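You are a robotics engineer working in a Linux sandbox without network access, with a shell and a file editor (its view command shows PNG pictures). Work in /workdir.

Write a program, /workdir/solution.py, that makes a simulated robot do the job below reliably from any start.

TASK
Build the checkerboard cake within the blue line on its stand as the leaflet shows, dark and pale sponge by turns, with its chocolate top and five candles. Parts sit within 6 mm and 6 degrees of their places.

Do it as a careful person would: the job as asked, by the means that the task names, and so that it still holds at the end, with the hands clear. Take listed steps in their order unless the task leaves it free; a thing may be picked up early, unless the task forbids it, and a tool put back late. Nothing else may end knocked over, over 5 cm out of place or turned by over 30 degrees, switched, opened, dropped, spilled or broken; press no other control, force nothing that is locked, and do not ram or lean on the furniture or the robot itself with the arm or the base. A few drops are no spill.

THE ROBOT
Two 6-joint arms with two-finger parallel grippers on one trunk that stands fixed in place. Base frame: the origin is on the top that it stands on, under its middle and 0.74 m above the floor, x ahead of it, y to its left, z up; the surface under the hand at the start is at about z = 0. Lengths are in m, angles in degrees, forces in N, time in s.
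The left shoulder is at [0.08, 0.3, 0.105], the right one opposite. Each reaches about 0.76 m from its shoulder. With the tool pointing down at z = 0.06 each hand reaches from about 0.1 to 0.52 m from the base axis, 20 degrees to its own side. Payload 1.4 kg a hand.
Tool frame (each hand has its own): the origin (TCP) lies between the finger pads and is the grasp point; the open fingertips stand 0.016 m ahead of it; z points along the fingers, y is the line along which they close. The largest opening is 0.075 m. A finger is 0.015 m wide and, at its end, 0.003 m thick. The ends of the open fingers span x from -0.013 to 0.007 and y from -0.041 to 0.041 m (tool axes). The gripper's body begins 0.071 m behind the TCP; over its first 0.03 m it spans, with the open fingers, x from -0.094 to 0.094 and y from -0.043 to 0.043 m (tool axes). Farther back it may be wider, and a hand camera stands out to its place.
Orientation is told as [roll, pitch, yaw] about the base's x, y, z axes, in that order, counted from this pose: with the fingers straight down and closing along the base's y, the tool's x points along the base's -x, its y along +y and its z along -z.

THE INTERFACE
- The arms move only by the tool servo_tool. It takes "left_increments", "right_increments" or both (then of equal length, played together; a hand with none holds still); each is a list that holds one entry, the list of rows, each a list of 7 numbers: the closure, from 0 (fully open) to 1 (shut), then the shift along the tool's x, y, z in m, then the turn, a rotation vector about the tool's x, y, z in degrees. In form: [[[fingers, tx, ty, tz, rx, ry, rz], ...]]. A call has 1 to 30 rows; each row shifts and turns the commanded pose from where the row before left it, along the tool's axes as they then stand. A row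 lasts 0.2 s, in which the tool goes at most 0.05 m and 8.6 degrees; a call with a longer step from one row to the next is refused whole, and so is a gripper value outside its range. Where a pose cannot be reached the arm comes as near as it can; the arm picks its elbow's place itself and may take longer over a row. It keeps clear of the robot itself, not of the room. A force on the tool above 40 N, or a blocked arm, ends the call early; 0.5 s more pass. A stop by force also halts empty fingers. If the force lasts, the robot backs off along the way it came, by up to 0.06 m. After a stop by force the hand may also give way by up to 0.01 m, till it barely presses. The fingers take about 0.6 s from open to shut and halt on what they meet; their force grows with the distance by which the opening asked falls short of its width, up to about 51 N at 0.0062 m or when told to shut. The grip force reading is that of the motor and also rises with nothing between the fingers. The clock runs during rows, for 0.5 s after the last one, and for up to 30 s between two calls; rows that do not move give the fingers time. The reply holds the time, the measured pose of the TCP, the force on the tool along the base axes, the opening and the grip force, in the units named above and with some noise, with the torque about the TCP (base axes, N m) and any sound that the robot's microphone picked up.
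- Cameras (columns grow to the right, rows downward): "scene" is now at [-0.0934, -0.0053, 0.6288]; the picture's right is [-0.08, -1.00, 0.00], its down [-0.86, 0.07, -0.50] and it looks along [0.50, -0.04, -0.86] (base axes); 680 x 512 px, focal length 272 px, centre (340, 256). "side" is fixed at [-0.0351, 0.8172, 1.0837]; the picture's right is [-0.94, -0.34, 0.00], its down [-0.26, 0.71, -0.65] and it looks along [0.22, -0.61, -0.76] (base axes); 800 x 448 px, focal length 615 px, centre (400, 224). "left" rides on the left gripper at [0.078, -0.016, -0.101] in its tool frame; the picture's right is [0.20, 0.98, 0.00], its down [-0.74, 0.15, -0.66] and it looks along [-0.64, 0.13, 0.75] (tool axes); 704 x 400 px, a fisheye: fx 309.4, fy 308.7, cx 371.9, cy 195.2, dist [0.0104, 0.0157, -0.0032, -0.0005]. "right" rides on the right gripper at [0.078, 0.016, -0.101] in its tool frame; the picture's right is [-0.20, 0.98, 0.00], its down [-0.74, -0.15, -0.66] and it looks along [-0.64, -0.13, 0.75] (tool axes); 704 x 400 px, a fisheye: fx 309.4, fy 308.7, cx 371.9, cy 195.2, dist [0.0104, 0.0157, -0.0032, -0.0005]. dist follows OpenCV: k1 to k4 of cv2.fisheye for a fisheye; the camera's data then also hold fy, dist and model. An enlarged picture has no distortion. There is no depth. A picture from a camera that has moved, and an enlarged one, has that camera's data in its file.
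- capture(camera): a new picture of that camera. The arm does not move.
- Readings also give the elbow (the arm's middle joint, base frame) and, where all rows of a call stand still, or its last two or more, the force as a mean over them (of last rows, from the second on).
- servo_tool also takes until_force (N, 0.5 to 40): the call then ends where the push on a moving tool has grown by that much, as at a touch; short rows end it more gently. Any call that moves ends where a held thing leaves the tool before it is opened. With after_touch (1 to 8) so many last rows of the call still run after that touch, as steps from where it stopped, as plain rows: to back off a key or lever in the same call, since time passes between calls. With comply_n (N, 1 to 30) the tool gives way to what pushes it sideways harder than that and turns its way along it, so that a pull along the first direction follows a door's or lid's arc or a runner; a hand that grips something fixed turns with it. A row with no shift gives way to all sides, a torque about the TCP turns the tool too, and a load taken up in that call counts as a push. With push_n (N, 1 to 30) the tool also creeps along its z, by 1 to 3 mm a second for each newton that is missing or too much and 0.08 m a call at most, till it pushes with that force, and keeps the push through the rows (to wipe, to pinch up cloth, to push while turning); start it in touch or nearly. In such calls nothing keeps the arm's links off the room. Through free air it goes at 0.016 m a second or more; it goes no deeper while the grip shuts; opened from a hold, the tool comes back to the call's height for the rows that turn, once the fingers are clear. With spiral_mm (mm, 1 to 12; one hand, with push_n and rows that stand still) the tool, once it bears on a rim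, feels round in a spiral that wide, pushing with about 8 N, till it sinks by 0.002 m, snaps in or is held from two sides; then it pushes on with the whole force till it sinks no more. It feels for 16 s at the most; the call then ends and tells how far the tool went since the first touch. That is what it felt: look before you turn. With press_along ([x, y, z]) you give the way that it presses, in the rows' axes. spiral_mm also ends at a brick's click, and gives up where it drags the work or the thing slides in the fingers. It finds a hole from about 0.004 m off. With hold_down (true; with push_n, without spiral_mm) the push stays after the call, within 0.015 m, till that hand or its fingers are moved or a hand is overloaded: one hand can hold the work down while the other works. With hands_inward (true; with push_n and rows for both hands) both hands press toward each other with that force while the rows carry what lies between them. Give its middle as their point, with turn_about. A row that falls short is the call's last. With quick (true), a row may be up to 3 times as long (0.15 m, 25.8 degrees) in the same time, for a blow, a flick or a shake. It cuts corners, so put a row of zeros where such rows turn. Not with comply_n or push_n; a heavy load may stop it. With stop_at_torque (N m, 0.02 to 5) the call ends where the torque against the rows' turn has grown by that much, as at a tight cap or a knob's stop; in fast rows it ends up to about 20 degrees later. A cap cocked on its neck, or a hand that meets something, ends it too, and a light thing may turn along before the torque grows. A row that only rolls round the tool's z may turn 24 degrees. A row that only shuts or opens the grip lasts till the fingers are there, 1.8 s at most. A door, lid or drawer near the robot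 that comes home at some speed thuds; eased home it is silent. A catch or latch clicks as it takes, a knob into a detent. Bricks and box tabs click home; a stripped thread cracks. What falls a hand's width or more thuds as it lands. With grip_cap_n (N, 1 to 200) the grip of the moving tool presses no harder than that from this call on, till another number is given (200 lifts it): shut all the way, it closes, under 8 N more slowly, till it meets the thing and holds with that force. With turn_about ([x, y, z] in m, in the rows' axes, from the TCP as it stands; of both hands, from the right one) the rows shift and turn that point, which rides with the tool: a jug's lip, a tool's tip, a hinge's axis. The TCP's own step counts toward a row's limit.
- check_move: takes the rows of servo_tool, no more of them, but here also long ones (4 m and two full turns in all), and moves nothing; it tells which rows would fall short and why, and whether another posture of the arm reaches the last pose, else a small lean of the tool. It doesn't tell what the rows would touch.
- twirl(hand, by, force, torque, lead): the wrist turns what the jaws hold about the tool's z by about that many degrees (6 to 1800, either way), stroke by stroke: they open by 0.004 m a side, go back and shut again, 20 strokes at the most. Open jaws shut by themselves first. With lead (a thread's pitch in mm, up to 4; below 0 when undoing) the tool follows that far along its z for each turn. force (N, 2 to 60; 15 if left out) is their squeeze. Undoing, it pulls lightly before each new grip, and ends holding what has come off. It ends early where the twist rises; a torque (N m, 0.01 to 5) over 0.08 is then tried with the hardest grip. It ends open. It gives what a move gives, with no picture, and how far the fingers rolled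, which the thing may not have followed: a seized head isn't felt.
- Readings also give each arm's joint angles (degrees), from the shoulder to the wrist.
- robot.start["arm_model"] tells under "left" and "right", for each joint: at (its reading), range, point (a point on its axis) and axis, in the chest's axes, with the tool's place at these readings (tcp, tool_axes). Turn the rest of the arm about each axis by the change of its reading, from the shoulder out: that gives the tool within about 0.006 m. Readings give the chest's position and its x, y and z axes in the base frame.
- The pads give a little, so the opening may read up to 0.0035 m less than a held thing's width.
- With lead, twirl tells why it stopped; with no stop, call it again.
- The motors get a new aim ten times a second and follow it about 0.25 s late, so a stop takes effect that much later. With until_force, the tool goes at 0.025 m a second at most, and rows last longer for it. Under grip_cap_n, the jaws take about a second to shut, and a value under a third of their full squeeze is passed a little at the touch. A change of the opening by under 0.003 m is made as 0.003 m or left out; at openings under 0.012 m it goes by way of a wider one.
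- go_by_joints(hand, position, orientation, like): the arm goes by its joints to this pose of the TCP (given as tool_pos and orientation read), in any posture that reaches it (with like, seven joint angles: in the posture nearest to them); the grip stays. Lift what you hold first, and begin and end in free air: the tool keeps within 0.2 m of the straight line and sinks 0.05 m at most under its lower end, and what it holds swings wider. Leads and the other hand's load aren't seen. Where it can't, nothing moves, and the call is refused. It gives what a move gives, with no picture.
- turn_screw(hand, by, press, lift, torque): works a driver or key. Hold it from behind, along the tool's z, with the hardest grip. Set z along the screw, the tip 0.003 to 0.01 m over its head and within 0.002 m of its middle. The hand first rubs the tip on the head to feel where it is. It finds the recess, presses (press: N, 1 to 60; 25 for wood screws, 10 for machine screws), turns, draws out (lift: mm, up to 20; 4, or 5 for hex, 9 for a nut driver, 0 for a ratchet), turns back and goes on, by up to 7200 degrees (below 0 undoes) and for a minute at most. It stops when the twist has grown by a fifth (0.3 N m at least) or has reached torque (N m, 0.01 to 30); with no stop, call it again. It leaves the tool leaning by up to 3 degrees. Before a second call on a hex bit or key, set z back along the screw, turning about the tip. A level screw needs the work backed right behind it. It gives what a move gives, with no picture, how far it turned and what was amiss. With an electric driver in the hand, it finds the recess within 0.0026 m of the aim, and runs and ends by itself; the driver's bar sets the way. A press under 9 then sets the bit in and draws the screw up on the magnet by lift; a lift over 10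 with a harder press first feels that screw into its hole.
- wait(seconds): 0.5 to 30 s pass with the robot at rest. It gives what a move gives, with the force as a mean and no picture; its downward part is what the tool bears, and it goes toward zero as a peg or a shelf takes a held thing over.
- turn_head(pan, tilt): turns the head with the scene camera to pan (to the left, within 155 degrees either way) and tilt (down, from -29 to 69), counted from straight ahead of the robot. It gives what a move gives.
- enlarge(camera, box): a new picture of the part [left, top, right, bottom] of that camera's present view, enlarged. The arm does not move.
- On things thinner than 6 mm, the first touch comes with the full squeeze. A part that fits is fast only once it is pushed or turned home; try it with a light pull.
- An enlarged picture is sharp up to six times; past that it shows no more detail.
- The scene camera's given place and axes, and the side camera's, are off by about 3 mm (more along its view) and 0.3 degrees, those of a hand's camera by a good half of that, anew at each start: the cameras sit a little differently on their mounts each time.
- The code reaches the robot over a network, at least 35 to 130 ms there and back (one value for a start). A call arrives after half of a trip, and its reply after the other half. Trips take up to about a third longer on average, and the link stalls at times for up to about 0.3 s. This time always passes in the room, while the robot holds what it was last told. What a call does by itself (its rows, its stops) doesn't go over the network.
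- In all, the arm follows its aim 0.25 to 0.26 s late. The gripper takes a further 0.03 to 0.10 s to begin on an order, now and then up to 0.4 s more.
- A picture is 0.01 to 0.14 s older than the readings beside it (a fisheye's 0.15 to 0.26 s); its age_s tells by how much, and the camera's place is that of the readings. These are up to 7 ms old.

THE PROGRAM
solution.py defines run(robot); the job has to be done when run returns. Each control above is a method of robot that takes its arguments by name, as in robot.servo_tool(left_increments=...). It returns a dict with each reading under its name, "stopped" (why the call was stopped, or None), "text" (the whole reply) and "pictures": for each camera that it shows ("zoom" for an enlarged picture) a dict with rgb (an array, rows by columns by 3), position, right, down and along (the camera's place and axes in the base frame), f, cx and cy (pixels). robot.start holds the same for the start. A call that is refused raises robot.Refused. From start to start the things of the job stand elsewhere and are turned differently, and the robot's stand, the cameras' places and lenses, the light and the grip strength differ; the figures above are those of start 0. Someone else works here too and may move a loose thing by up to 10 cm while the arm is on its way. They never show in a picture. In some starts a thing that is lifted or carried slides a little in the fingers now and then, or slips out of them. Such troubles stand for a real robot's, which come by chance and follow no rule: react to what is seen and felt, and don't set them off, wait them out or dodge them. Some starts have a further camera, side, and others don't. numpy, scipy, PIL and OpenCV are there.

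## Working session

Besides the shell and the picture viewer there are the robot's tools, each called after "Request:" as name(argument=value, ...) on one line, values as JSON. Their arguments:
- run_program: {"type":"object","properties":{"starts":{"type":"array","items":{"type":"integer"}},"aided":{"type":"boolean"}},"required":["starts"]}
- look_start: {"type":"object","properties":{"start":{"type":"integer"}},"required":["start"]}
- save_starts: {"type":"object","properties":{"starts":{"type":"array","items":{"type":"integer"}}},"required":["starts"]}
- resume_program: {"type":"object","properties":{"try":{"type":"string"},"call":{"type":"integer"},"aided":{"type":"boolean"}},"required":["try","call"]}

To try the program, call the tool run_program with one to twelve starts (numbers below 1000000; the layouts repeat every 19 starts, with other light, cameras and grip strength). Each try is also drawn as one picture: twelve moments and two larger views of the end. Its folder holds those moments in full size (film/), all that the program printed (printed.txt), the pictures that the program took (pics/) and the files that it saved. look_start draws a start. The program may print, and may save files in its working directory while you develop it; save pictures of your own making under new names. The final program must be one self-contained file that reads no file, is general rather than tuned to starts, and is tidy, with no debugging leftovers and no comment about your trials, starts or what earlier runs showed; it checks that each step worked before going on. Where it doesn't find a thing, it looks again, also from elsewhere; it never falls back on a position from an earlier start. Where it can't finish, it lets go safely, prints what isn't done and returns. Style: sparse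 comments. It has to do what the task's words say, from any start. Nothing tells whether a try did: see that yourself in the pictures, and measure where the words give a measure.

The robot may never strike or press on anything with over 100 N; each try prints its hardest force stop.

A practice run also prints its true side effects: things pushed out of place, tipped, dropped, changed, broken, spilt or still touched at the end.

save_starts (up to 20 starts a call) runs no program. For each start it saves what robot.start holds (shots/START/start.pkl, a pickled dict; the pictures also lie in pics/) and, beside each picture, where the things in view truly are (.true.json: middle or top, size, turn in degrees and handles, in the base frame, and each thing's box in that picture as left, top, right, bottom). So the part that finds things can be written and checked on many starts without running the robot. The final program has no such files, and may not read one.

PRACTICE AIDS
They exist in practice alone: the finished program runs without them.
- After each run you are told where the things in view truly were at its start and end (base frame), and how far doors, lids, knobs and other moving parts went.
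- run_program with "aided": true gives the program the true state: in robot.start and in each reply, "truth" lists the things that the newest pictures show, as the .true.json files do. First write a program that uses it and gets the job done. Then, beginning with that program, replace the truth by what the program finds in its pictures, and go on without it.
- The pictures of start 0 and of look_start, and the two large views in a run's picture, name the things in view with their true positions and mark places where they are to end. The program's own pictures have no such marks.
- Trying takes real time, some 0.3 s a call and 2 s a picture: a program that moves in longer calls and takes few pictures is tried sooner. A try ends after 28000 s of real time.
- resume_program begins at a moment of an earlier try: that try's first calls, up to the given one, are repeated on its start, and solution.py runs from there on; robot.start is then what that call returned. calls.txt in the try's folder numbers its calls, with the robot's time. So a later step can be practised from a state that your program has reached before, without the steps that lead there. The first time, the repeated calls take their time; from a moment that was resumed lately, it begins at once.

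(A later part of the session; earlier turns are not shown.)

View /workdir/runs/046_start140/film.png

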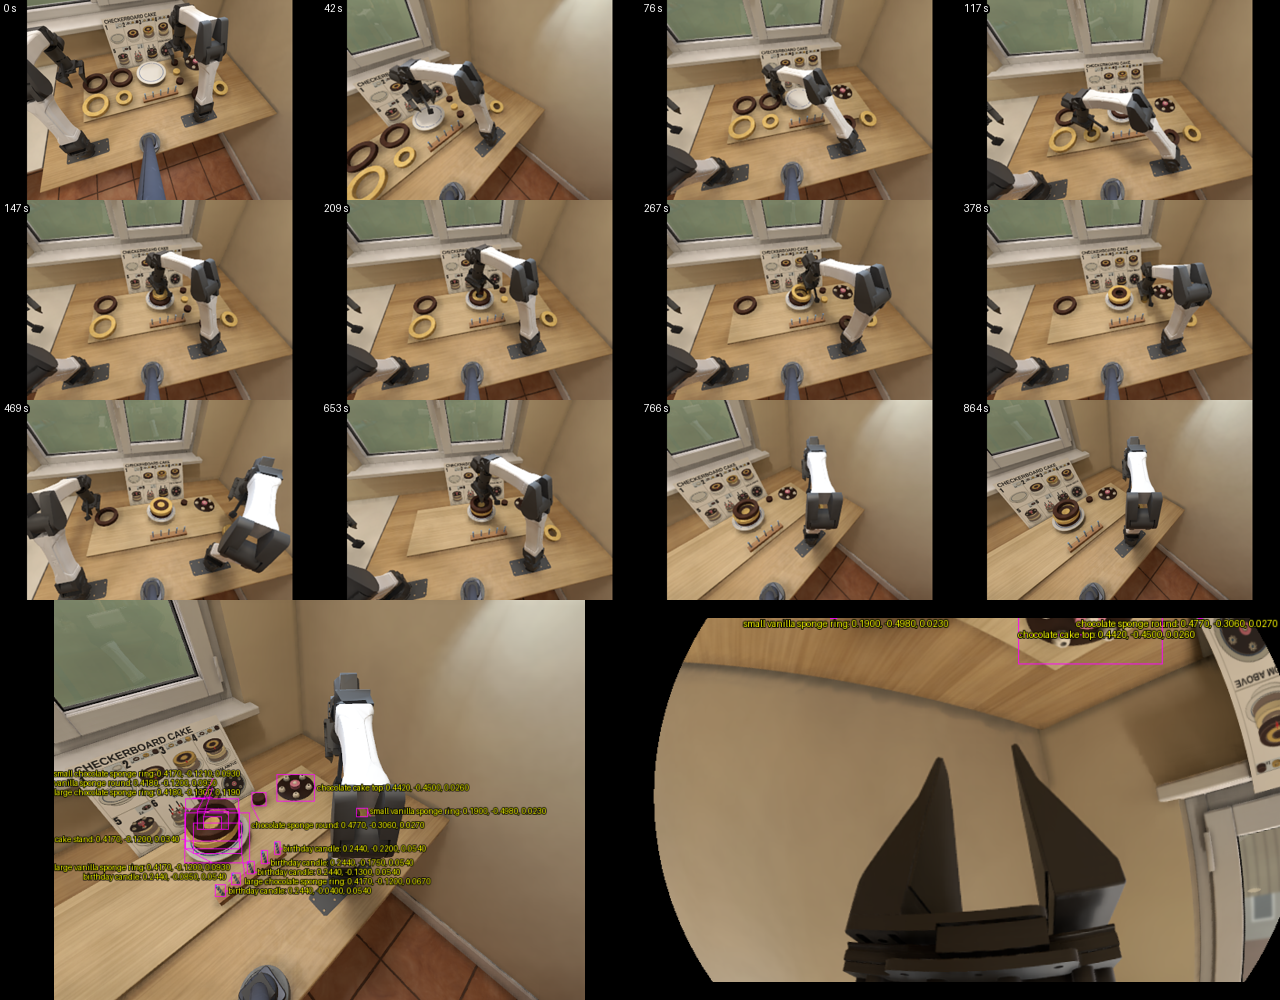

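View /workdir/runs/046_start141/film.png

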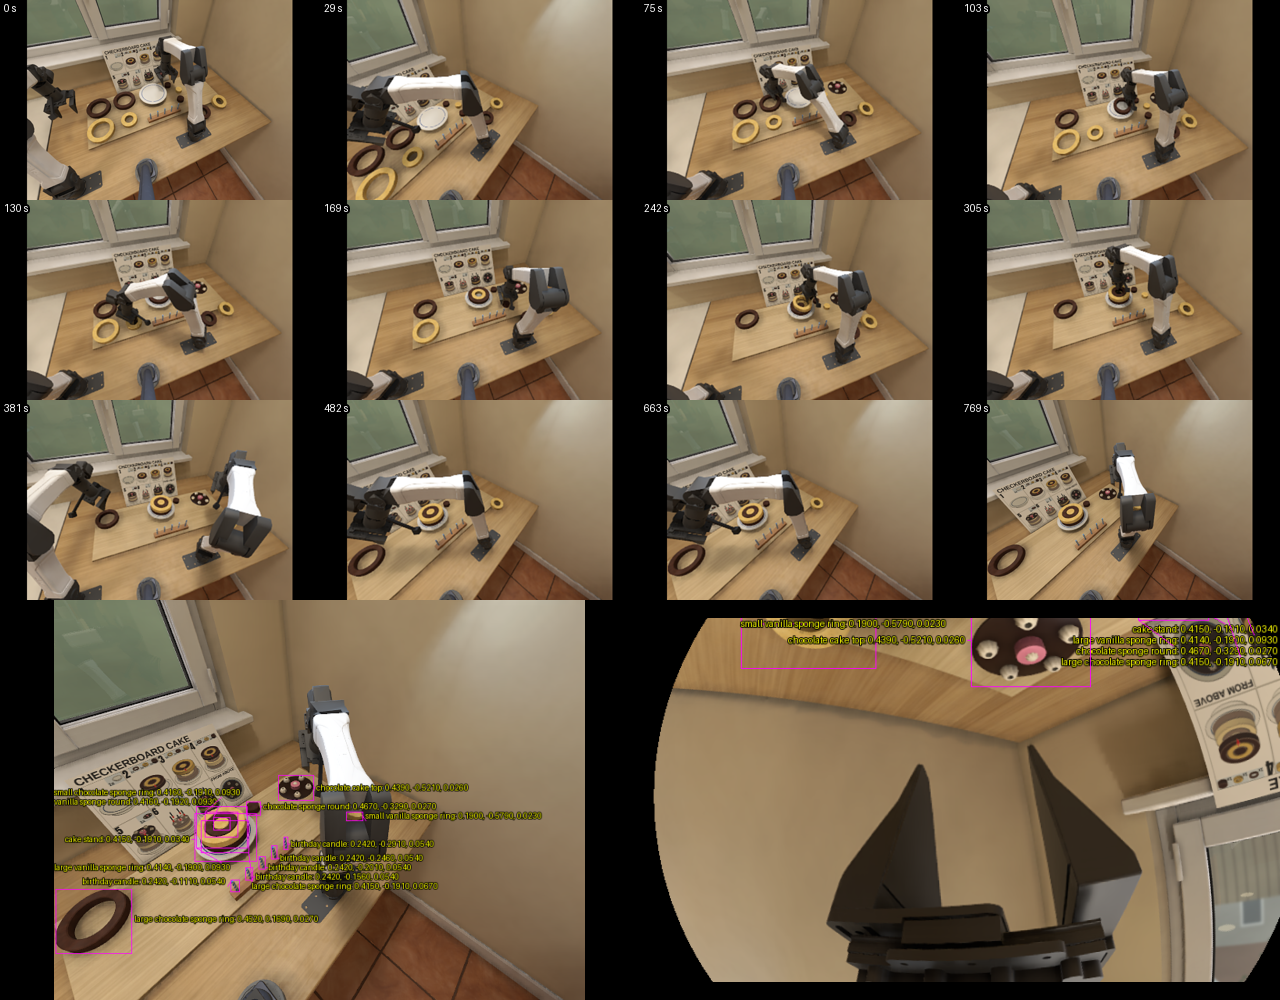

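```bash
cd /workdir; ls runs/046_start140 runs/046_start141; ls runs/046_start141/pics | wc -l; cat dev/m.py; cat src/b_vision.py
```

```text
runs/046_start140:
calls.txt
film
film.png
pics
printed.txt
solution.py

runs/046_start141:
calls.txt
film
film.png
pics
printed.txt
solution.py
316
from lib import *
# m.py RUN cols width k... : k counts the pictures as the notes do
def pic(run,k):
    return pics(run)[k-1]
if __name__=='__main__':
    mont([pic(sys.argv[1],int(k)) for k in sys.argv[4:]],int(sys.argv[2]),'/workdir/pics/a.png',int(sys.argv[3]) or None)
# ---------------------------------------------------------------- vision

COARSE = (0.008, 0.005, 0.003, 0.0015, 0.001)
FINE = (0.003, 0.002, 0.001, 0.0007, 0.0005)
LEVEL = np.array([0.002, 0.002, 1e-5])


class View:
    """One picture with its camera's pose and colour cues."""

    def __init__(self, picture, gain=np.ones(3), pose=None):
        self.rgb, self.gain = np.asarray(picture['rgb']), gain
        self.pose = pose or camera_pose(picture)
        self.eye = self.pose.p
        self.f = np.array([picture['f'], picture.get('fy', picture['f'])])
        self.centre = np.array([picture['cx'], picture['cy']]) - 0.5
        self.dist = picture['dist'] if picture.get('model') == 'fisheye' else None
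        self.image = cv2.GaussianBlur(self.rgb.astype(np.float32), (0, 0), 0.7)
        self.free = np.zeros(self.rgb.shape[:2], np.uint8)
        self.free[3:-3, 3:-3] = 1
        if self.dist is not None:
            rows, cols = np.indices(self.free.shape)
            self.free[np.hypot(cols - self.centre[0], rows - self.centre[1]) > 1.11 * self.f[0]] = 0
        self.cues = None
        self.number = Log.me.pic if Log.me else 0  #dev

    def project(self, points):
        q = self.pose.local(points)
        if self.dist is None:
            return q[..., :2] / np.maximum(q[..., 2:], 1e-3) * self.f + self.centre
        r = np.maximum(norm(q[..., :2]), 1e-9)
        a = np.arctan2(r, q[..., 2])
        return q[..., :2] * (a * np.polyval([*self.dist[::-1], 1], a * a) / r)[..., None] * self.f + self.centre

    def rays(self, uv):
        m = (np.asarray(uv, float) - self.centre) / self.f
        r = np.maximum(norm(m), 1e-9)
        a = np.arctan(r) if self.dist is None else r
        for _ in range(0 if self.dist is None else 8):
            a = r / np.polyval([*self.dist[::-1], 1], a * a)
        return np.concatenate([m * (np.sin(a) / r)[..., None], np.cos(a)[..., None]], -1) @ self.pose.R.T

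    def cover(self, blocks, margin=0.002):
        """Marks what lies behind these convex blocks as unseen."""
        for block in blocks:
            if self.pose.local(block)[:, 2].min() > 0.01:
                hull = cv2.convexHull(np.int32(np.clip(self.project(block), -9000, 9000)))
                cv2.fillConvexPoly(self.free, hull, 0)
                width = 2 * margin * self.f[0] / norm(block.mean(0) - self.eye)
                cv2.polylines(self.free, [hull], True, 0, int(np.clip(width, 1, 60)))

    def seen(self, uv):
        return sample(self.free, uv, cv2.INTER_NEAREST) > 0

    def cue(self, name):
        if self.cues is None:
            image = cv2.GaussianBlur(self.image, (0, 0), 0.7) * np.float32(self.gain)
            L, A, B = cv2.split(cv2.cvtColor(np.clip(image / 255, 0, 1), cv2.COLOR_RGB2Lab))
            r, g, b = cv2.split(np.log(image + 6))
            self.cues = {'dark': ramp(r - g - 0.55 * (g - b), 0.09, 0.18) * ramp(L, 50, 42) * ramp(g - b, -0.02, 0.08),
                         'pale': ramp(2 * g - r - b, 0.18, 0.32) * ramp(L, 6, 16),
                         'pink': ramp(A - 1.2 * B, 6, 12) * ramp(A, 12, 17),
                         'blue': ramp(b - r, -0.05, 0.2),
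                         'knob': r + b - 2 * g,
                         'stripe': b - r,
                         'line': np.float32(2.5) * (b - r),
                         'glaze': np.float32(-1.2) * g,
                         'shade': np.float32(-1.6) * g}
        return self.cues[name]


def camera_pose(picture):
    u, _, vt = np.linalg.svd(np.array([picture['right'], picture['down'], picture['along']], float).T)
    return Pose(picture['position'], u @ vt)


def sample(image, uv, how=cv2.INTER_LINEAR):
    flat = np.float32(uv).reshape(-1, 2)
    padded = np.zeros((len(flat) // 512 + 1, 512, 2), np.float32)
    padded.reshape(-1, 2)[:len(flat)] = flat
    values = cv2.remap(image, padded, None, how, borderMode=cv2.BORDER_REPLICATE)
    return values.reshape(-1, *image.shape[2:])[:len(flat)].reshape(np.shape(uv)[:-1] + image.shape[2:])


def ground_points(x, y, z):
    X, Y = np.meshgrid(x, y, indexing='ij')
    return np.stack([X, Y, np.full(X.shape, z)], -1)


def white_balance(view, y):
    """Gains that bring the wood around this part of the table to a standard colour."""
    uv = view.project(ground_points(np.arange(0.22, 0.52, 0.004), np.arange(y - 0.3, y + 0.3, 0.004), BOARD_Z))
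    c = sample(view.image, uv)[view.seen(uv)] + 1
    red, yellow = np.log(c[:, 0] / c[:, 1]), np.log(c[:, 1] / c[:, 2])
    wood = c[(c[:, 1] > 120) & (c[:, 0] < 245) & (yellow > 0.18) & (yellow < 0.47) & (red > 0) & (red < 0.4)]
    if len(wood) < 100:
        return view.gain
    gain = np.array([190, 160, 118]) / np.median(wood, 0)
    return gain / gain[1]


def spokes(count):
    a = np.linspace(0, 2 * np.pi, count, endpoint=False)
    return np.c_[np.cos(a), np.sin(a), 0 * a]


def contour(profile, eye, count):
    """Points, tangents and outward directions where a turned (r, z) profile is seen against what lies behind."""
    u = spokes(count)
    profile = np.array(profile, float)
    faces = unit((np.roll(profile, -1, 0) - profile)[:, ::-1] * [1, -1])
    found = []
    for (r, z), before, after in zip(profile, np.roll(faces, 1, 0), faces):
        P = r * u + z * UP
        m, n = before[0] * u + before[1] * UP, after[0] * u + after[1] * UP
        edge = (((eye - P) * m).sum(1) * ((eye - P) * n).sum(1) < 0) & (r > 0)
        found.append(np.stack([P, np.cross(UP, u), m + n], 1)[edge])
    return np.concatenate(found)


def circle(centre, r, count):
    u = spokes(count)
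    return np.stack([centre + r * u, np.cross(UP, u), u], 1)


def flanks(r, heights, eye):
    d = max(norm(eye[:2]), 1.01 * r)
    a = np.arctan2(eye[1], eye[0]) + np.array([1, -1]) * np.arccos(r / d)
    return np.array([[r * u + z * UP, UP, u] for u in np.c_[np.cos(a), np.sin(a), [0, 0]] for z in heights])


def winding(points):
    """Where points on a candle lie in the period of its two spiral stripes, which begins with the blue."""
    return (points[..., 2] / STRIPE - np.arctan2(points[..., 1], points[..., 0]) / np.pi) % 1


def candle_edges(eye, low):
    """The borders of the blue on a candle, from this height on."""
    a = np.arctan2(eye[1], eye[0]) + np.radians(np.arange(-56, 57, 14))
    u = np.c_[np.cos(a), np.sin(a), 0 * a]
    stripes = np.concatenate([
        np.stack([CANDLE_R * u + np.outer(STRIPE * (k + edge + a / np.pi), UP),
                  CANDLE_R * np.cross(UP, u) + STRIPE / np.pi * UP, side * UP + 0 * u], 1)
        for k in range(-2, 7) for edge, side in ((0, -1), (BLUE_SHARE, 1))])
    rim = np.concatenate([flanks(CANDLE_R, np.arange(0.001, CANDLE_L - 0.002, 0.001), eye), contour(
        [(0, 0), (CANDLE_R, 0), (CANDLE_R, CANDLE_L - 0.0015), (0.0022, CANDLE_L), (0, CANDLE_L)], eye, 48)])
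    stripes = stripes[abs(stripes[:, 0, 2] - CANDLE_L / 2 + 0.001) < CANDLE_L / 2 - 0.002]
    edges = np.concatenate([stripes, rim[abs(winding(rim[:, 0]) - BLUE_SHARE / 2) < BLUE_SHARE / 2 - 0.07]])
    return edges[edges[:, 0, 2] >= low]


def outline(thing, eye, held):
    """The thing's edges in its own axes, as (colour cue, edges). The hand shades the top of a round that it holds."""
    if thing.kind == 'stand':
        return [('line', circle(0 * UP, LINE_R, 150))]
    if thing.kind == 'top':
        knob = contour([(0, DISC_H), (KNOB_R, DISC_H), (KNOB_R, KNOB_H), (0, KNOB_H)], eye, 48)
        disc = contour([(0, 0.0013), (DISC_R, 0.0013), (DISC_R, DISC_H), (0, DISC_H)], eye, 90)
        return [('glaze', disc), ('shade', np.concatenate([circle(h, HOLE_R, 20) for h in HOLES])),
                ('knob', np.concatenate([knob, flanks(KNOB_R, np.linspace(0.008, 0.02, 6), eye)]))]
    if thing.kind == 'hole':
        return [('shade', circle(HOLE_DEPTH * UP, HOLE_R, 48))]
    if thing.kind == 'candle':
        return [('stripe', candle_edges(eye, 0 if held else SOCKET))]
    r, R = SPONGE[thing.kind]
    b, h = BEVEL, LAYER
    inner = [(r + b, h), (r, h - b), (r, b), (r + b, 0)] if r else [(0, h), (0, 0)]
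    edges = contour([(R - b, 0), (R, b), (R, h - b), (R - b, h)] + inner, eye, 96)
    edges = [(thing.tone, np.concatenate([edges, flanks(R, np.linspace(0.005, h - 0.005, 5), eye)]))]
    if held and not r:
        crease = circle(h * UP, R - b, 72)
        edges.append(('shade', crease[crease[:, 2, :2] @ unit(eye[:2]) > 0.55]))
    return edges


def find_edges(view, cue, uv, out, reach, scale):
    """Offset along `out` of the best edge near each point, and how clear it is."""
    width = np.clip(0.0026 * np.median(scale), 2.5, 12) if cue == 'line' else 2.5
    k = int(round(2 * width))
    t = np.arange(-np.ceil(reach.max() + width + 2), np.ceil(reach.max() + width + 2) + 0.1, 0.5)
    path = uv[:, None] + out[:, None] * t[:, None]
    member = gaussian_filter1d(sample(view.cue(cue), path), 1.5, axis=1)
    inside, outside = np.roll(member, k, 1), np.roll(member, -k, 1)
    if cue == 'line':
        member = gaussian_filter1d(member, 0.3 * k, axis=1)
        clear = np.clip(member - np.maximum(inside, outside), 0, 1)
        peak = member - (inside + outside) / 2
        score = clear
    else:
        clear = np.clip(inside - outside, 0, 1)
        peak = norm(gaussian_filter1d(sample(view.image, path), 1.4, axis=1, order=1))
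        score = np.sqrt(peak) * (0.02 + clear)
    score = score * (abs(t) <= reach[:, None]) * np.exp(-0.5 * (t / reach[:, None]) ** 2) * view.seen(path)
    n, i = np.arange(len(uv)), np.clip(score.argmax(1), 1, len(t) - 2)
    for _ in range(3):
        i = np.clip(i + (peak[n, i + 1] > peak[n, i]) * 1 - (peak[n, i - 1] > peak[n, i]), 1, len(t) - 2)
    a, b, c = peak[n, i - 1], peak[n, i], peak[n, i + 1]
    return t[i] + 0.25 * np.clip((a - c) / np.minimum(a - 2 * b + c, -1e-9), -2, 2), ramp(clear[n, i], 0.08, 0.4)


def backed(eye, points, things, tone):
    """Whether the first thing that is seen in the direction of each point has this tone."""
    depths = [np.full(len(points), 1e9)] + [thing.entry(eye, points) for thing in things]
    return np.array([False] + [thing.tone == tone for thing in things])[np.argmin(depths, 0)]


def match(view, things, others, reach, held=False):
    """Visible edge points of the things, each with the picture's edge that belongs to it."""
    rows, scene = [], [*things, *others]
    for thing in things:
        for cue, edges in outline(thing, thing.pose.local(view.eye), held):
            P, along, away = thing.pose.at(edges[:, 0]), edges[:, 1] @ thing.pose.R.T, edges[:, 2] @ thing.pose.R.T
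            uv = view.project(P)
            shown = view.seen(uv) & (view.pose.local(P)[:, 2] > 0.02)
            for other in scene:
                shown &= other.entry(view.eye, P) >= 1
            if cue in ('dark', 'pale', 'glaze'):
                step = unit(np.cross(along, P - view.eye))
                step *= 0.0015 * np.sign((step * away).sum(1, keepdims=True))
                shown &= ~backed(view.eye, P + step, scene, thing.tone)
                shown &= ~backed(view.eye, P - step, [other for other in scene if other is not thing], thing.tone)
            if not shown.any():
                continue
            P, along, away, uv = P[shown], along[shown], away[shown], uv[shown]
            out = unit(view.project(P + 1e-4 * along) - uv)[:, ::-1] * [1, -1]
            out *= np.sign(((view.project(P + 1e-4 * away) - uv) * out).sum(1, keepdims=True))
            scale = view.f[0] / norm(P - view.eye)
            offset, clear = find_edges(view, cue, uv, out, np.maximum(reach * scale, 1.5), scale)
            rows.append(np.c_[P, uv + out * offset[:, None], out, clear, scale])
    return np.concatenate(rows) if rows else np.zeros((0, 9))


def squashed(jaws, share):
    """The map that shrinks a soft thing to this share of its size along the line on which the jaws close."""
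    return jaws * Pose(0 * UP, np.diag([1, share, 1])) * jaws.inverse()


class Fit:
    """Moves things as one body till their edges lie on those of the pictures.

    `shift` (m) and `tilt` (degrees) say how far the first thing may be from where it was thought to be.
    A soft thing that is held in `jaws` looks squashed to about the share `squash`, which is fitted too.
    """

    def __init__(self, views, things, others=(), shift=0.01, tilt=5., reaches=COARSE, jaws=None, squash=None):
        keep_fit(self, views, things, others, shift, tilt, reaches, jaws, squash)  #dev
        start = things[0].pose
        spin = {'top': 10., 'candle': 80 * np.min(shift) / STRIPE}.get(things[0].kind, 0.01)
        sigma = np.r_[shift * np.ones(3), np.radians([tilt, tilt, spin]), 12 * np.max(shift)]
        x = np.zeros(7)
        self.things, self.squash, self.quality, self.count, self.spread = things, squash, 0., 0, np.ones(7)

        def motion(x, shown=True):
            moved = start * Pose(x[:3], turn(x[3:6])) * start.inverse()
            return squashed(jaws, squash + x[6]) * moved if squash and shown else moved

        def misses(x):
            uv = np.concatenate([view.project(motion(x).at(P)) for view, P in zip(views, points)])
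            return ((uv - data[:, 3:5]) * data[:, 5:7]).sum(1)

        for reach in reaches:
            moved = [thing.put(motion(x) * thing.pose) for thing in things]
            found = [match(view, moved, others, reach, bool(jaws)) for view in views]
            data, points = np.concatenate(found), [motion(x).local(rows[:, :3]) for rows in found]
            if len(data) < 12:
                return
            noise = np.maximum(0.5, 0.25 * reach * data[:, 8])
            for _ in range(5):
                e = misses(x)
                J = np.array([misses(x + 1e-6 * step) - e for step in np.eye(7)]).T / 1e-6
                w = data[:, 7] / (1 + (e / noise) ** 2) / (2 * noise) ** 2
                information = J.T @ (J * w[:, None]) + np.diag(sigma ** -2.)
                x = x - np.linalg.solve(information, J.T @ (w * e) + x / sigma ** 2)
        self.things, self.squash = [thing.put(motion(x, False) * thing.pose) for thing in things], squash and squash + x[6]
        good = data[:, 7] * (abs(misses(x)) < np.maximum(1., 0.0005 * data[:, 8]))
        self.quality, self.count = good.mean(), good.sum()
        self.spread = np.sqrt(np.diag(np.linalg.inv(information)))

    @property
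    def pose(self):
        return self.things[0].pose


def candidates(view, kind, tone, centre, span, foot, most=4):
    """Places on a level where the picture shows something like this thing, the best first."""
    cue, R, low, high = {'stand': ('blue', LINE_R, 0, 0), 'top': ('pink', KNOB_R, DISC_H, KNOB_H)}.get(kind) or (
        tone, SPONGE[kind][1], 0, LAYER)
    z, cell, step, band = foot + (low + high) / 2, 0.0015, 0.003, 0.005
    corner = centre[:2] - span - R - 0.05
    size = 2 * (span + R + 0.05)
    uv = view.project(ground_points(*(c + np.arange(0, size, cell) for c in corner), z))
    seen = np.float32(view.seen(uv))
    member = sample(view.cue(cue), uv) * seen
    C = ground_points(*(c + np.arange(-span, span, step) for c in centre[:2]), z)[..., :2]
    shear = (C - view.eye[:2]) / max(view.eye[2] - z, 0.02) * (high - low) / 2
    if kind == 'stand':
        member = cv2.GaussianBlur(cv2.dilate(member, np.ones((4, 4))), (0, 0), 1)
    total, shown = 0, 0
    for u in spokes(24)[:, :2]:
        rim = C + R * u + shear * np.sign(shear @ u)[..., None] - corner
        inner, outer = (((rim + k * band * u) / cell)[..., ::-1] for k in ((0, 2.5) if kind == 'stand' else (-1, 1)))
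        both = sample(seen, inner) * sample(seen, outer)
        total, shown = total + both * (sample(member, inner) - sample(member, outer)), shown + both
    score = gaussian_filter1d(gaussian_filter1d(total / np.maximum(shown, 12), 1, axis=0), 1, axis=1)
    peaks = np.argwhere((score == maximum_filter(score, 9)) & (score > 0.25))
    return sorted(((score[i, j], np.r_[C[i, j], foot]) for i, j in peaks), key=lambda c: -c[0])[:most]


def top_turn(view, pose):
    """The pose turned so that its rosettes lie on the bright spots."""
    options = [pose * Pose(0 * UP, turn(UP * np.radians(a))) for a in range(-36, 36, 3)]
    dots = np.concatenate([h + 0.008 * spokes(8) - 0.005 * UP for h in HOLES])
    uvs = [view.project(option.at(dots)) for option in options]
    return options[int(np.argmax([(sample(view.image[..., 1], uv) * view.seen(uv)).sum() for uv in uvs]))]


def detect(view, kind, tone, centre, span, feet, others=(), most=4, tilt=4.):
    """All things of this kind within `span` of `centre` that stand on one of these levels, the clearest first."""
    found = []
    for _, p in sorted((c for z in feet for c in candidates(view, kind, tone, centre, span, z, most)),
                       key=lambda c: -c[0])[:most + len(feet) - 1]:
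        pose = top_turn(view, Pose(p)) if kind == 'top' else Pose(p)
        fit = Fit([view], [Thing(kind, tone, pose)], others, 0.015, max(tilt, 10. * (kind == 'small')),
                  (0.012, 0.008, 0.005, 0.003, 0.002, 0.0015, 0.001))
        if fit.quality > 0.5 and fit.count > 30:
            found.append(fit)
    found.sort(key=lambda fit: -fit.quality)
    return [a for i, a in enumerate(found) if all(norm(a.pose.p - b.pose.p) > 0.03 for b in found[:i])]


def wound(view, pose, free):
    """The candle's pose, spun till its stripes lie on those of the picture and, if its foot is free, slid to that."""
    eye = pose.local(view.eye)
    a, z = np.meshgrid(np.arctan2(eye[1], eye[0]) + np.linspace(-0.9, 0.9, 9), np.arange(-0.012, CANDLE_L - 0.003, 0.0003))
    P = np.stack([CANDLE_R * np.cos(a), CANDLE_R * np.sin(a), z], -1)
    uv = view.project(pose.at(P))
    blue = (sample(view.cue('blue'), uv) - 0.5) * view.seen(uv)
    phase = np.angle((blue * (z > (0.004 if free else SOCKET)) * np.exp(2j * np.pi * winding(P))).sum()) / (2 * np.pi)
    gain = (blue * (abs(wrap(winding(P) - phase, 1)) < BLUE_SHARE / 2 - 0.05) * (z < 0.012)).sum(1)
    foot = z[np.cumsum(gain).argmin(), 0] * free
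    return (pose * Pose(foot * UP)).spun(180 * (foot / STRIPE - phase + BLUE_SHARE / 2))


def fit_part(views, thing, others, shift, tilt, jaws=None, squash=None, wind=True):
    if thing.kind != 'candle':
        return Fit(views, [thing], others, shift, tilt, COARSE, jaws, squash)
    pose = wound(views[-1], thing.pose, bool(jaws)) if wind else thing.pose
    return Fit(views, [thing.put(pose)], others, shift, tilt, FINE, jaws)


def upright_candles(view, centre, span, foot):
    """Upright candles whose feet are at this height, as (score, thing), the clearest first."""
    C = ground_points(*(c + np.arange(-span, span, 0.0015) for c in centre[:2]), foot)
    across = unit(np.cross(UP, C - view.eye))
    blue = cv2.GaussianBlur(view.cue('blue'), (0, 0), 1)

    def mean(heights, offset=0.):
        uv = view.project((C + offset * across)[..., None, :] + np.outer(heights, UP))
        return (sample(blue, uv) * view.seen(uv)).mean(-1)

    body = np.linspace(SOCKET, CANDLE_L, 24)
    beyond = np.r_[np.linspace(-0.006, 0.006, 4), CANDLE_L + np.linspace(0.007, 0.019, 4)]
    score = mean(body, 0.0015) + mean(body, -0.0015) - mean(body, 0.008) - mean(body, -0.008) - mean(beyond)
    score = np.minimum(score, 3 * np.minimum(mean(body[:12]), mean(body[12:])))
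    peaks = np.argwhere((score == maximum_filter(score, 25)) & (score > 0.45))
    return sorted(((score[i, j], Thing('candle', None, Pose(C[i, j]))) for i, j in peaks), key=lambda c: -c[0])


def colour_share(view, thing, others):
    """How much of the sponge's upper face has its colour in the picture."""
    r, R = SPONGE[thing.kind]
    P = thing.pose.at(np.concatenate([rho * spokes(40) + LAYER * UP for rho in np.linspace(r + 0.005, R - 0.005, 4)]))
    uv = view.project(P)
    shown = view.seen(uv) & np.all([other.entry(view.eye, P) >= 1 for other in (thing, *others)], 0)
    return 1 - ((sample(view.cue(thing.tone), uv) < 0.3) & shown).sum() / max(shown.sum(), 1)


def blue_share(view, candle):
    """How much of the candle's middle line is blue in the picture."""
    uv = view.project(candle.pose.at(np.outer(np.linspace(SOCKET, CANDLE_L, 40), UP)))
    return sample(view.cue('blue'), uv).mean()


def levelled(pose, eye, z):
    """The pose made level and slid along the line of sight to this height."""
    ray = pose.p - eye
    return Pose(pose.p + ray * (z - pose.p[2]) / ray[2], align(pose.axis, UP) @ pose.R)
```

```bash
cd /workdir; cat dev/n.sh; dev/n.sh 045_start121 200 360 "PLAN|locate|gripped|held|slid|cake|cross|error|down|seat|calibrated" 230
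```

```text
#!/bin/bash
# n.sh RUN FROMCALL TOCALL [regex] [width]
sed -E 's/ +/ /g; s/\[ /[/g; s/ \]/]/g; s/np.float64//g' /workdir/runs/$1*/notes.txt | awk -v a=$2 -v b=$3 '{n=substr($1,2)+0} n>=a && n<=b' | grep -E "${4:-.}" | grep -v " off " | cut -c1-${5:-190}
c204 p80 held 0.92 94.0 [-0.6 0.1 0.8] [-0.1 -0.1] [0.1 0.2 0.2] 29.3 None | true [416. -119. 126.] t1 miss [-1.2 -3. 1.6]
c204 p80 cake 0.76 85.27 [0.8 -0.3 -0.] [0.6 0.3] [0.2 0.1 0.2] | true [417. -120. 34.] t0 miss [-2. -3.7 1.4]
c204 p80 error [-0.2 1.5 0.2] 0.8 | true rel [0. 1. 33.] t1
c206 p81 held 0.91 91.78 [-0.1 0. 0.2] [0.6 0.5] [0.1 0.2 0.2] 29.5 None | true [416. -120. 126.] t0 miss [-1.3 -3.8 0.9]
c206 p81 cake 0.78 86.14 [0. -0.7 -0.1] [0.6 0.3] [0.2 0.1 0.2] | true [417. -120. 34.] t0 miss [-1.9 -4.4 1.3]
c206 p81 error [-0.5 0.2 -0.4] 0.16 | true rel [0. 0. 33.] t0
c208 p82 held 0.84 41.99 [-0.1 0.1 0.2] [0.1 0.3] [0.1 0.3 0.2] 29.8 None | true [417. -121. 109.] t1 miss [-1.9 -2.8 1.3]
c208 p82 cake 0.8 102.47 [0.1 1.5 0.3] [0.4 0.3] [0.1 0.1 0.2] | true [417. -120. 34.] t0 miss [-1.8 -2.9 1.6]
c208 p82 down [0.3 -1.1 -0.3] 0.36 16.0 | true rel [1. -1. 16.] t1
c210 p83 held 0.59 32.68 [1.8 -0.1 -1.1] [-1.3 -0.6] [0.2 0.4 0.3] 30.2 None | true [417. -119. 94.] t1 miss [-3.6 -4.5 3.]
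c210 p83 cake 0.86 119.26 [0.8 -0.2 0.4] [0.6 0.3] [0.1 0.1 0.1] | true [417. -120. 34.] t0 miss [-1.1 -3.1 2.]
c210 p83 down [-1.8 -0.4 1.] 2.08 1.0 | true rel [1. 1. 1.] t1
c214 p84 cake 0.85 154.2 [-1.1 -1.9 -1.9] [0.6 0.3] [0.2 0.1 0.2] | true [417. -120. 34.] t0 miss [-2.2 -5. 0.1]
c214 p84 seat 0.59 56.52 [-0.1 0. 1.9] 2.53 [100. 100.] | true [417. -119. 93.] t0 miss [-2.1 -5.6 2.]
c214 p84 [737s cpu 21] PLAN pale round right 0.28 lean 16.0 None
c218 p86 locate pale round 0.92 97.68 [1.9 0.9 1.3] [0.1 0.3] [0.3 0.1 0.3] | true [390. -287. 27.] t0 miss [-1.9 -3.2 1.3]
c220 p87 locate pale round 0.93 98.09 [0.7 1.4 -0.3] [0. 0.3] [0.3 0.1 0.3] | true [390. -287. 27.] t0 miss [-1.2 -1.7 1.]
c222 p88 locate pale round 0.91 96.96 [1.6 -0.2 -1.] [0.4 0.4] [0.4 0.1 0.3] | true [390. -287. 27.] t0 miss [0.4 -1.9 -0.]
c224 p89 locate pale round 0.88 92.93 [-0.3 -0.4 0.8] [0.8 0.5] [0.3 0.1 0.3] | true [390. -287. 27.] t0 miss [0.2 -2.3 0.8]
c227 p89 gripped 41.2 2.9
c229 p90 held 0.99 103.27 [0.2 -0.1 -0.2] [1.4 0.9] [0.5 0.2 0.4] 41.2 0.89 | true [390. -287. 53.] t0 miss [-0.5 -1.9 0.9]
c229 p90 slid 0.81 -0.15
c231 p91 held 0.91 90.32 [0.3 0.1 -0.] [1.7 1.] [0.3 0.2 0.3] 41.2 0.89 | true [416. -123. 137.] t1 miss [-3. -3.6 1.1]
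c231 p91 cake 0.81 93.46 [-0.6 1.7 0.9] [0.5 0.3] [0.2 0.1 0.2] | true [417. -120. 34.] t0 miss [-2.8 -3.3 0.9]
c231 p91 error [-2.6 -4.9 13.1] 1.32 | true rel [-1. -4. 44.] t1
c236 p92 held 0.84 67.3 [0.1 0.1 -0.1] [0.6 0.3] [0.3 0.2 0.3] 41.2 0.89 | true [418. -119. 123.] t1 miss [-2.6 -2.1 1.8]
c236 p92 cake 0.84 99.61 [0.8 0.7 0.1] [0.6 0.4] [0.2 0.1 0.2] | true [417. -120. 34.] t0 miss [-2. -2.6 1.]
c238 p93 cake 0.92 232.38 [-0.6 -1.7 -1.6] [-0.1 -0.] [0.3 0.1 0.5] | true [417. -120. 34.] t0 miss [-2.4 -4.2 -0.5]
c238 p93 cross 0.86 55.89 gap [-0.8 1. -1. -0.] step [0.7 0.7 -1.8] parallax 27.26 0.9
c238 p93 error [0.6 0.5 -2.1] 0.16 | true rel [1. 0. 30.] t1
c240 p94 held 0.55 20.79 [-0.1 -0.1 0.] [0.6 -0.1] [0.5 0.3 0.5] 41.2 0.89 | true [417. -120. 111.] t1 miss [-2.2 -2.6 1.5]
c240 p94 cake 0.79 107.55 [0.2 -0.2 0.2] [0.7 0.3] [0.2 0.1 0.1] | true [417. -120. 34.] t0 miss [-1.8 -2.8 1.2]
c240 p94 down [0.8 -0.5 -0.9] 0.5 17.35 | true rel [0. 0. 18.] t1
c244 p95 cake 0.84 161.05 [-1.1 -0.9 -1.1] [0.5 0.4] [0.2 0.1 0.2] | true [417. -120. 34.] t0 miss [-2.9 -3.7 0.1]
c244 p95 seat 0.9 51.94 [0. -0. -0.6] 1.06 [100. 100. 100.] | true [417. -120. 93.] t0 miss [-2. -2.8 -0.5]
c244 p95 [832s cpu 29] PLAN dark large ring left 4.12 lean 12.0 [0.3 0.1 0.]
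c257 p101 calibrated left [-0.2 0.9 -1.1 4.3 -1.9 1.9 13.1 5.3 -0.2]
c257 p101 [883s cpu 38] PLAN dark large ring left 3.13 lean 12.0 [0.3 0.1 0.]
c261 p103 locate dark large ring 0.98 149.0 [0.4 3.8 -0.3] [0.6 0.3] [0.1 0.1 0.1] | true [454. 240. 27.] t0 miss [1.2 -2. -0.3]
c263 p104 locate dark large ring 0.98 146.0 [0.1 -0.2 -0.3] [0.7 0.3] [0.1 0.1 0.1] | true [454. 240. 27.] t0 miss [1.3 -2.2 -0.6]
c265 p105 locate dark large ring 0.99 141.0 [0.1 -0.6 -0.] [0.8 0.3] [0.1 0.1 0.1] | true [454. 240. 27.] t0 miss [1.5 -2.8 -0.6]
c267 p105 gripped 20.7 4.5
c269 p106 slid? 0.99 124.38 [((1.0), 125), ((0.93), 119), ((0.16), 22), ((0.09), 10), ((0.12), 6), ((0.12), 5)]
c269 p106 held 0.99 124.38 [-2.6 1.6 0.5] [2. -1.] [0.3 0.2 0.4] 19.8 0.82 | true [456. 242. 49.] t1 miss [1.3 -3.9 -0.2]
c269 p106 slid -0.43 -1.81
c271 p107 held 1.0 126.0 [0.3 -0. -0.2] [0.2 -0.5] [0.3 0.2 0.4] 19.8 0.81 | true [307. 97. 52.] t0 miss [-1.8 -4.6 2.3]
c274 p107 [941s cpu 40] PLAN dark large ring right 0.15 lean 16.0 None
c279 p109 locate dark large ring 0.99 151.0 [2.7 3.2 4.2] [0.9 0.4] [0.1 0.1 0.1] | true [306. 95. 27.] t0 miss [1.6 -0.3 4.2]
c281 p110 locate dark large ring 0.99 149.0 [-0. 0.6 -0.3] [0.9 0.4] [0.1 0.1 0.1] | true [306. 95. 27.] t0 miss [1.5 0.3 3.9]
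c285 p111 locate dark large ring 0.99 140.0 [0.3 1.2 -0.1] [0.9 0.4] [0.1 0.1 0.1] | true [306. 95. 27.] t0 miss [1.8 1.5 3.9]
c287 p111 gripped 20.3 5.0
c289 p112 slid? 0.96 123.0 [((0.96), 124), ((0.5), 66), ((0.18), 25), ((0.07), 8), ((0.09), 6), ((0.12), 5)]
c289 p112 held 0.96 123.0 [-1.6 -1.4 0.4] [1.1 1.5] [0.3 0.3 0.3] 20.2 0.84 | true [314. 84. 50.] t1 miss [-5.5 10. 4.]
c289 p112 slid -0.5 -0.79
c291 p113 held 0.94 104.21 [-1.3 -0.6 1.1] [0.9 0.7] [0.3 0.3 0.4] 19.2 0.82 | true [418. -136. 139.] t0 miss [-1.5 10.7 -0.5]
c291 p113 cake 0.74 51.0 [1. 0.2 0.2] [0.5 0.1] [0.2 0.2 0.4] | true [417. -120. 34.] t0 miss [-2. -3.4 0.3]
c291 p113 error [0.4 -2.2 12.2] 0.73 | true rel [1. -16. 20.] t0
c295 p114 held 0.8 68.3 [1.7 0.4 -0.8] [1.1 1.] [0.5 0.6 0.9] 19.2 0.82 | true [417. -136. 125.] t1 miss [-2.7 13.2 0.1]
c295 p114 cake 0.67 43.38 [0.8 1.1 0.4] [0.2 0.3] [0.4 0.2 0.6] | true [417. -120. 34.] t0 miss [-1.1 -2.4 0.7]
c297 p115 cake 0.87 197.44 [-1.3 -1.9 -1.3] [-0.2 0.1] [0.4 0.1 0.6] | true [417. -120. 34.] t0 miss [-2.3 -4.2 -0.6]
c297 p115 cross 0.86 102.83 gap [-0.1 -0.1 -0.1 -0.] step [-0.1 -0.1 -0.] parallax 34.12 0.79
c297 p115 error [-2.3 -1.1 -1.6] 1.12 | true rel [0. -16. 6.] t1
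c300 p116 held 0.84 73.01 [-0.3 -0. 0.1] [0.4 0.9] [0.4 0.6 0.7] 19.2 0.82 | true [418. -135. 125.] t1 miss [-1.7 12.8 0.7]
c300 p116 cake 0.76 48.41 [0.2 -0.3 0.2] [0.3 0.3] [0.4 0.2 0.5] | true [417. -120. 34.] t0 miss [-0.9 -2.7 0.9]
c300 p116 error [-0.4 -0.1 -1.2] 0.64 | true rel [1. -15. 6.] t1
c302 p117 held 0.87 70.61 [0.2 0.4 -0.1] [0.9 0.5] [0.5 0.6 0.9] 19.2 0.82 | true [420. -136. 120.] t1 miss [-2.2 14.6 0.8]
c302 p117 cake 0.69 45.44 [-0.3 1.3 0.2] [0.3 0.2] [0.4 0.2 0.5] | true [417. -120. 34.] t0 miss [-1.2 -1.4 1.]
c302 p117 down [1.3 -0.4 1.8] 0.7 -1.0 | true rel [3. -16. 1.] t1
c306 p118 cake 0.68 70.96 [-1.6 -1.7 -1.1] [0.4 0.3] [0.2 0.2 1.] | true [417. -120. 34.] t0 miss [-2.8 -3.2 -0.1]
c306 p118 seat 0.9 97.47 [3.7 -5.8 -1.4] 0.66 [97.6] | true [419. -127. 119.] t0 miss [-0.6 -1.4 -1.4]
c311 p120 cake 0.62 181.0 [1.2 -0.1 -0.7] [-0.2 0.1] [0.5 0.1 0.8] | true [417. -120. 34.] t0 miss [-2.3 -4.3 -0.7]
c311 p120 seat 0.59 83.4 [2. -5.6 -0.5] 1.13 [100.] | true [419. -127. 119.] t0 miss [-2.6 -2.6 -0.5]
c321 p124 [1070s cpu 48] PLAN dark large ring right 0.1 lean 16.0 None
c325 p126 locate dark large ring 0.92 82.11 [1.5 2.9 -1.3] [0.7 1.] [0.2 0.1 0.2] | true [419. -127. 119.] t0 miss [-1. -0.5 -1.3]
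c327 p127 locate dark large ring 0.9 74.74 [1. -0.7 0.3] [0.8 1.] [0.2 0.1 0.2] | true [419. -127. 119.] t0 miss [0. -1.2 -1.]
c329 p128 locate dark large ring 0.83 77.49 [1. 0.8 0.7] [0.8 0.7] [0.1 0.1 0.1] | true [419. -127. 119.] t0 miss [1. -0.4 -0.3]
c331 p128 gripped 19.0 7.2
c333 p129 slid? 0.95 110.18 [((0.96), 112), ((0.35), 43), ((0.32), 19), ((0.15), 7), ((0.23), 6), ((0.28), 7)]
c333 p129 held 0.95 110.18 [-2.2 -1.9 1.] [1.4 1.8] [0.4 0.2 0.4] 18.9 0.82 | true [424. -140. 147.] t1 miss [-2.5 11.9 -0.5]
c333 p129 slid -0.61 -0.4
c335 p130 held 0.93 104.96 [-0.3 -0.2 0.3] [0.5 0.6] [0.4 0.2 0.4] 18.9 0.82 | true [416. -139. 139.] t1 miss [-2.2 12.1 -0.6]
c335 p130 cake 0.72 50.14 [0.8 2.3 0.1] [0.6 0.3] [0.2 0.2 0.4] | true [417. -120. 34.] t0 miss [-2.3 -1.9 0.1]
c335 p130 error [-2. -5.6 12.3] 0.34 | true rel [-1. -19. 20.] t1
c340 p131 held 0.87 82.06 [1.7 -0.3 0.6] [2.9 1.1] [0.5 0.2 0.4] 18.9 0.82 | true [417. -133. 124.] t2 miss [-1.4 10.5 0.5]
c340 p131 cake 0.68 43.33 [1.4 -0.9 0.7] [0.3 0.4] [0.4 0.2 0.6] | true [417. -120. 34.] t0 miss [-0.8 -2.9 0.8]
c342 p132 cake 0.89 205.26 [-1.7 -1.5 -1.3] [-0.2 0.1] [0.4 0.1 0.6] | true [417. -120. 34.] t0 miss [-2.3 -4.2 -0.6]
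c342 p132 cross 0.89 102.81 gap [-0.3 -0.1 -0.3 -0.] step [-0.4 -0.1 -0.2] parallax 34.21 0.8
c342 p132 error [-2.1 -0.4 -2.5] 2.68 | true rel [0. -14. 5.] t2
c347 p133 slid? 0.77 75.04 [((0.76), 74), ((0.48), 42), ((0.38), 10), ((0.49), 8), ((0.73), 9), ((0.29), 6)]
c347 p133 held 0.77 75.04 [3.1 0.2 0.4] [3.8 1.5] [0.6 0.2 0.5] 18.9 0.83 | true [416. -134. 127.] t3 miss [-1.2 11.6 0.2]
c347 p133 cake 0.7 41.52 [0.2 -0.1 -0.1] [0.2 0.3] [0.4 0.2 0.6] | true [417. -120. 34.] t0 miss [-0.6 -3. 0.7]
c347 p133 error [-3.1 -0.3 0.3] 3.72 | true rel [-1. -14. 8.] t3
c349 p134 held 0.97 101.55 [0.8 0.2 -0.6] [0.7 0.4] [0.5 0.2 0.4] 18.9 0.82 | true [417. -135. 126.] t1 miss [-1. 12.3 0.7]
c349 p134 cake 0.7 40.45 [0.9 0.3 0.4] [0.2 0.2] [0.4 0.2 0.5] | true [417. -120. 34.] t0 miss [0.3 -2.7 1.1]
c349 p134 error [-2.1 -0.5 -0.6] 0.5 | true rel [0. -15. 7.] t1
c351 p135 held 0.91 96.89 [-0.2 0.3 0.2] [0.1 0.5] [0.6 0.2 0.4] 19.0 0.82 | true [419. -135. 128.] t1 miss [-1. 12.9 0.]
c351 p135 cake 0.69 41.13 [-0.5 0.3 -0.6] [0.4 0.3] [0.2 0.1 0.3] | true [417. -120. 34.] t0 miss [-0.2 -2.5 0.4]
c351 p135 error [0.3 -0.2 1.4] 0.33 | true rel [2. -15. 9.] t1
c353 p136 held 0.95 75.97 [0.1 0.1 0.1] [0.7 0.5] [0.6 0.2 0.4] 19.0 0.82 | true [419. -135. 119.] t0 miss [-0.7 13.7 0.4]
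c353 p136 cake 0.71 43.42 [0.2 0.8 0.2] [0.3 0.2] [0.4 0.2 0.5] | true [417. -120. 34.] t0 miss [-0. -1.6 0.6]
c353 p136 down [0.4 -0.2 0.6] 0.55 -1.0 | true rel [2. -15. -0.] t0
c357 p137 cake 0.64 57.6 [-2.6 -1.9 -0.4] [0.4 0.2] [0.2 0.2 1.2] | true [417. -120. 34.] t0 miss [-2.7 -3.5 0.2]
c357 p137 seat 0.88 96.43 [2. -6.2 -1.4] 0.8 [96.9] | true [417. -127. 119.] t0 miss [-0.1 -2.3 -1.2]
```

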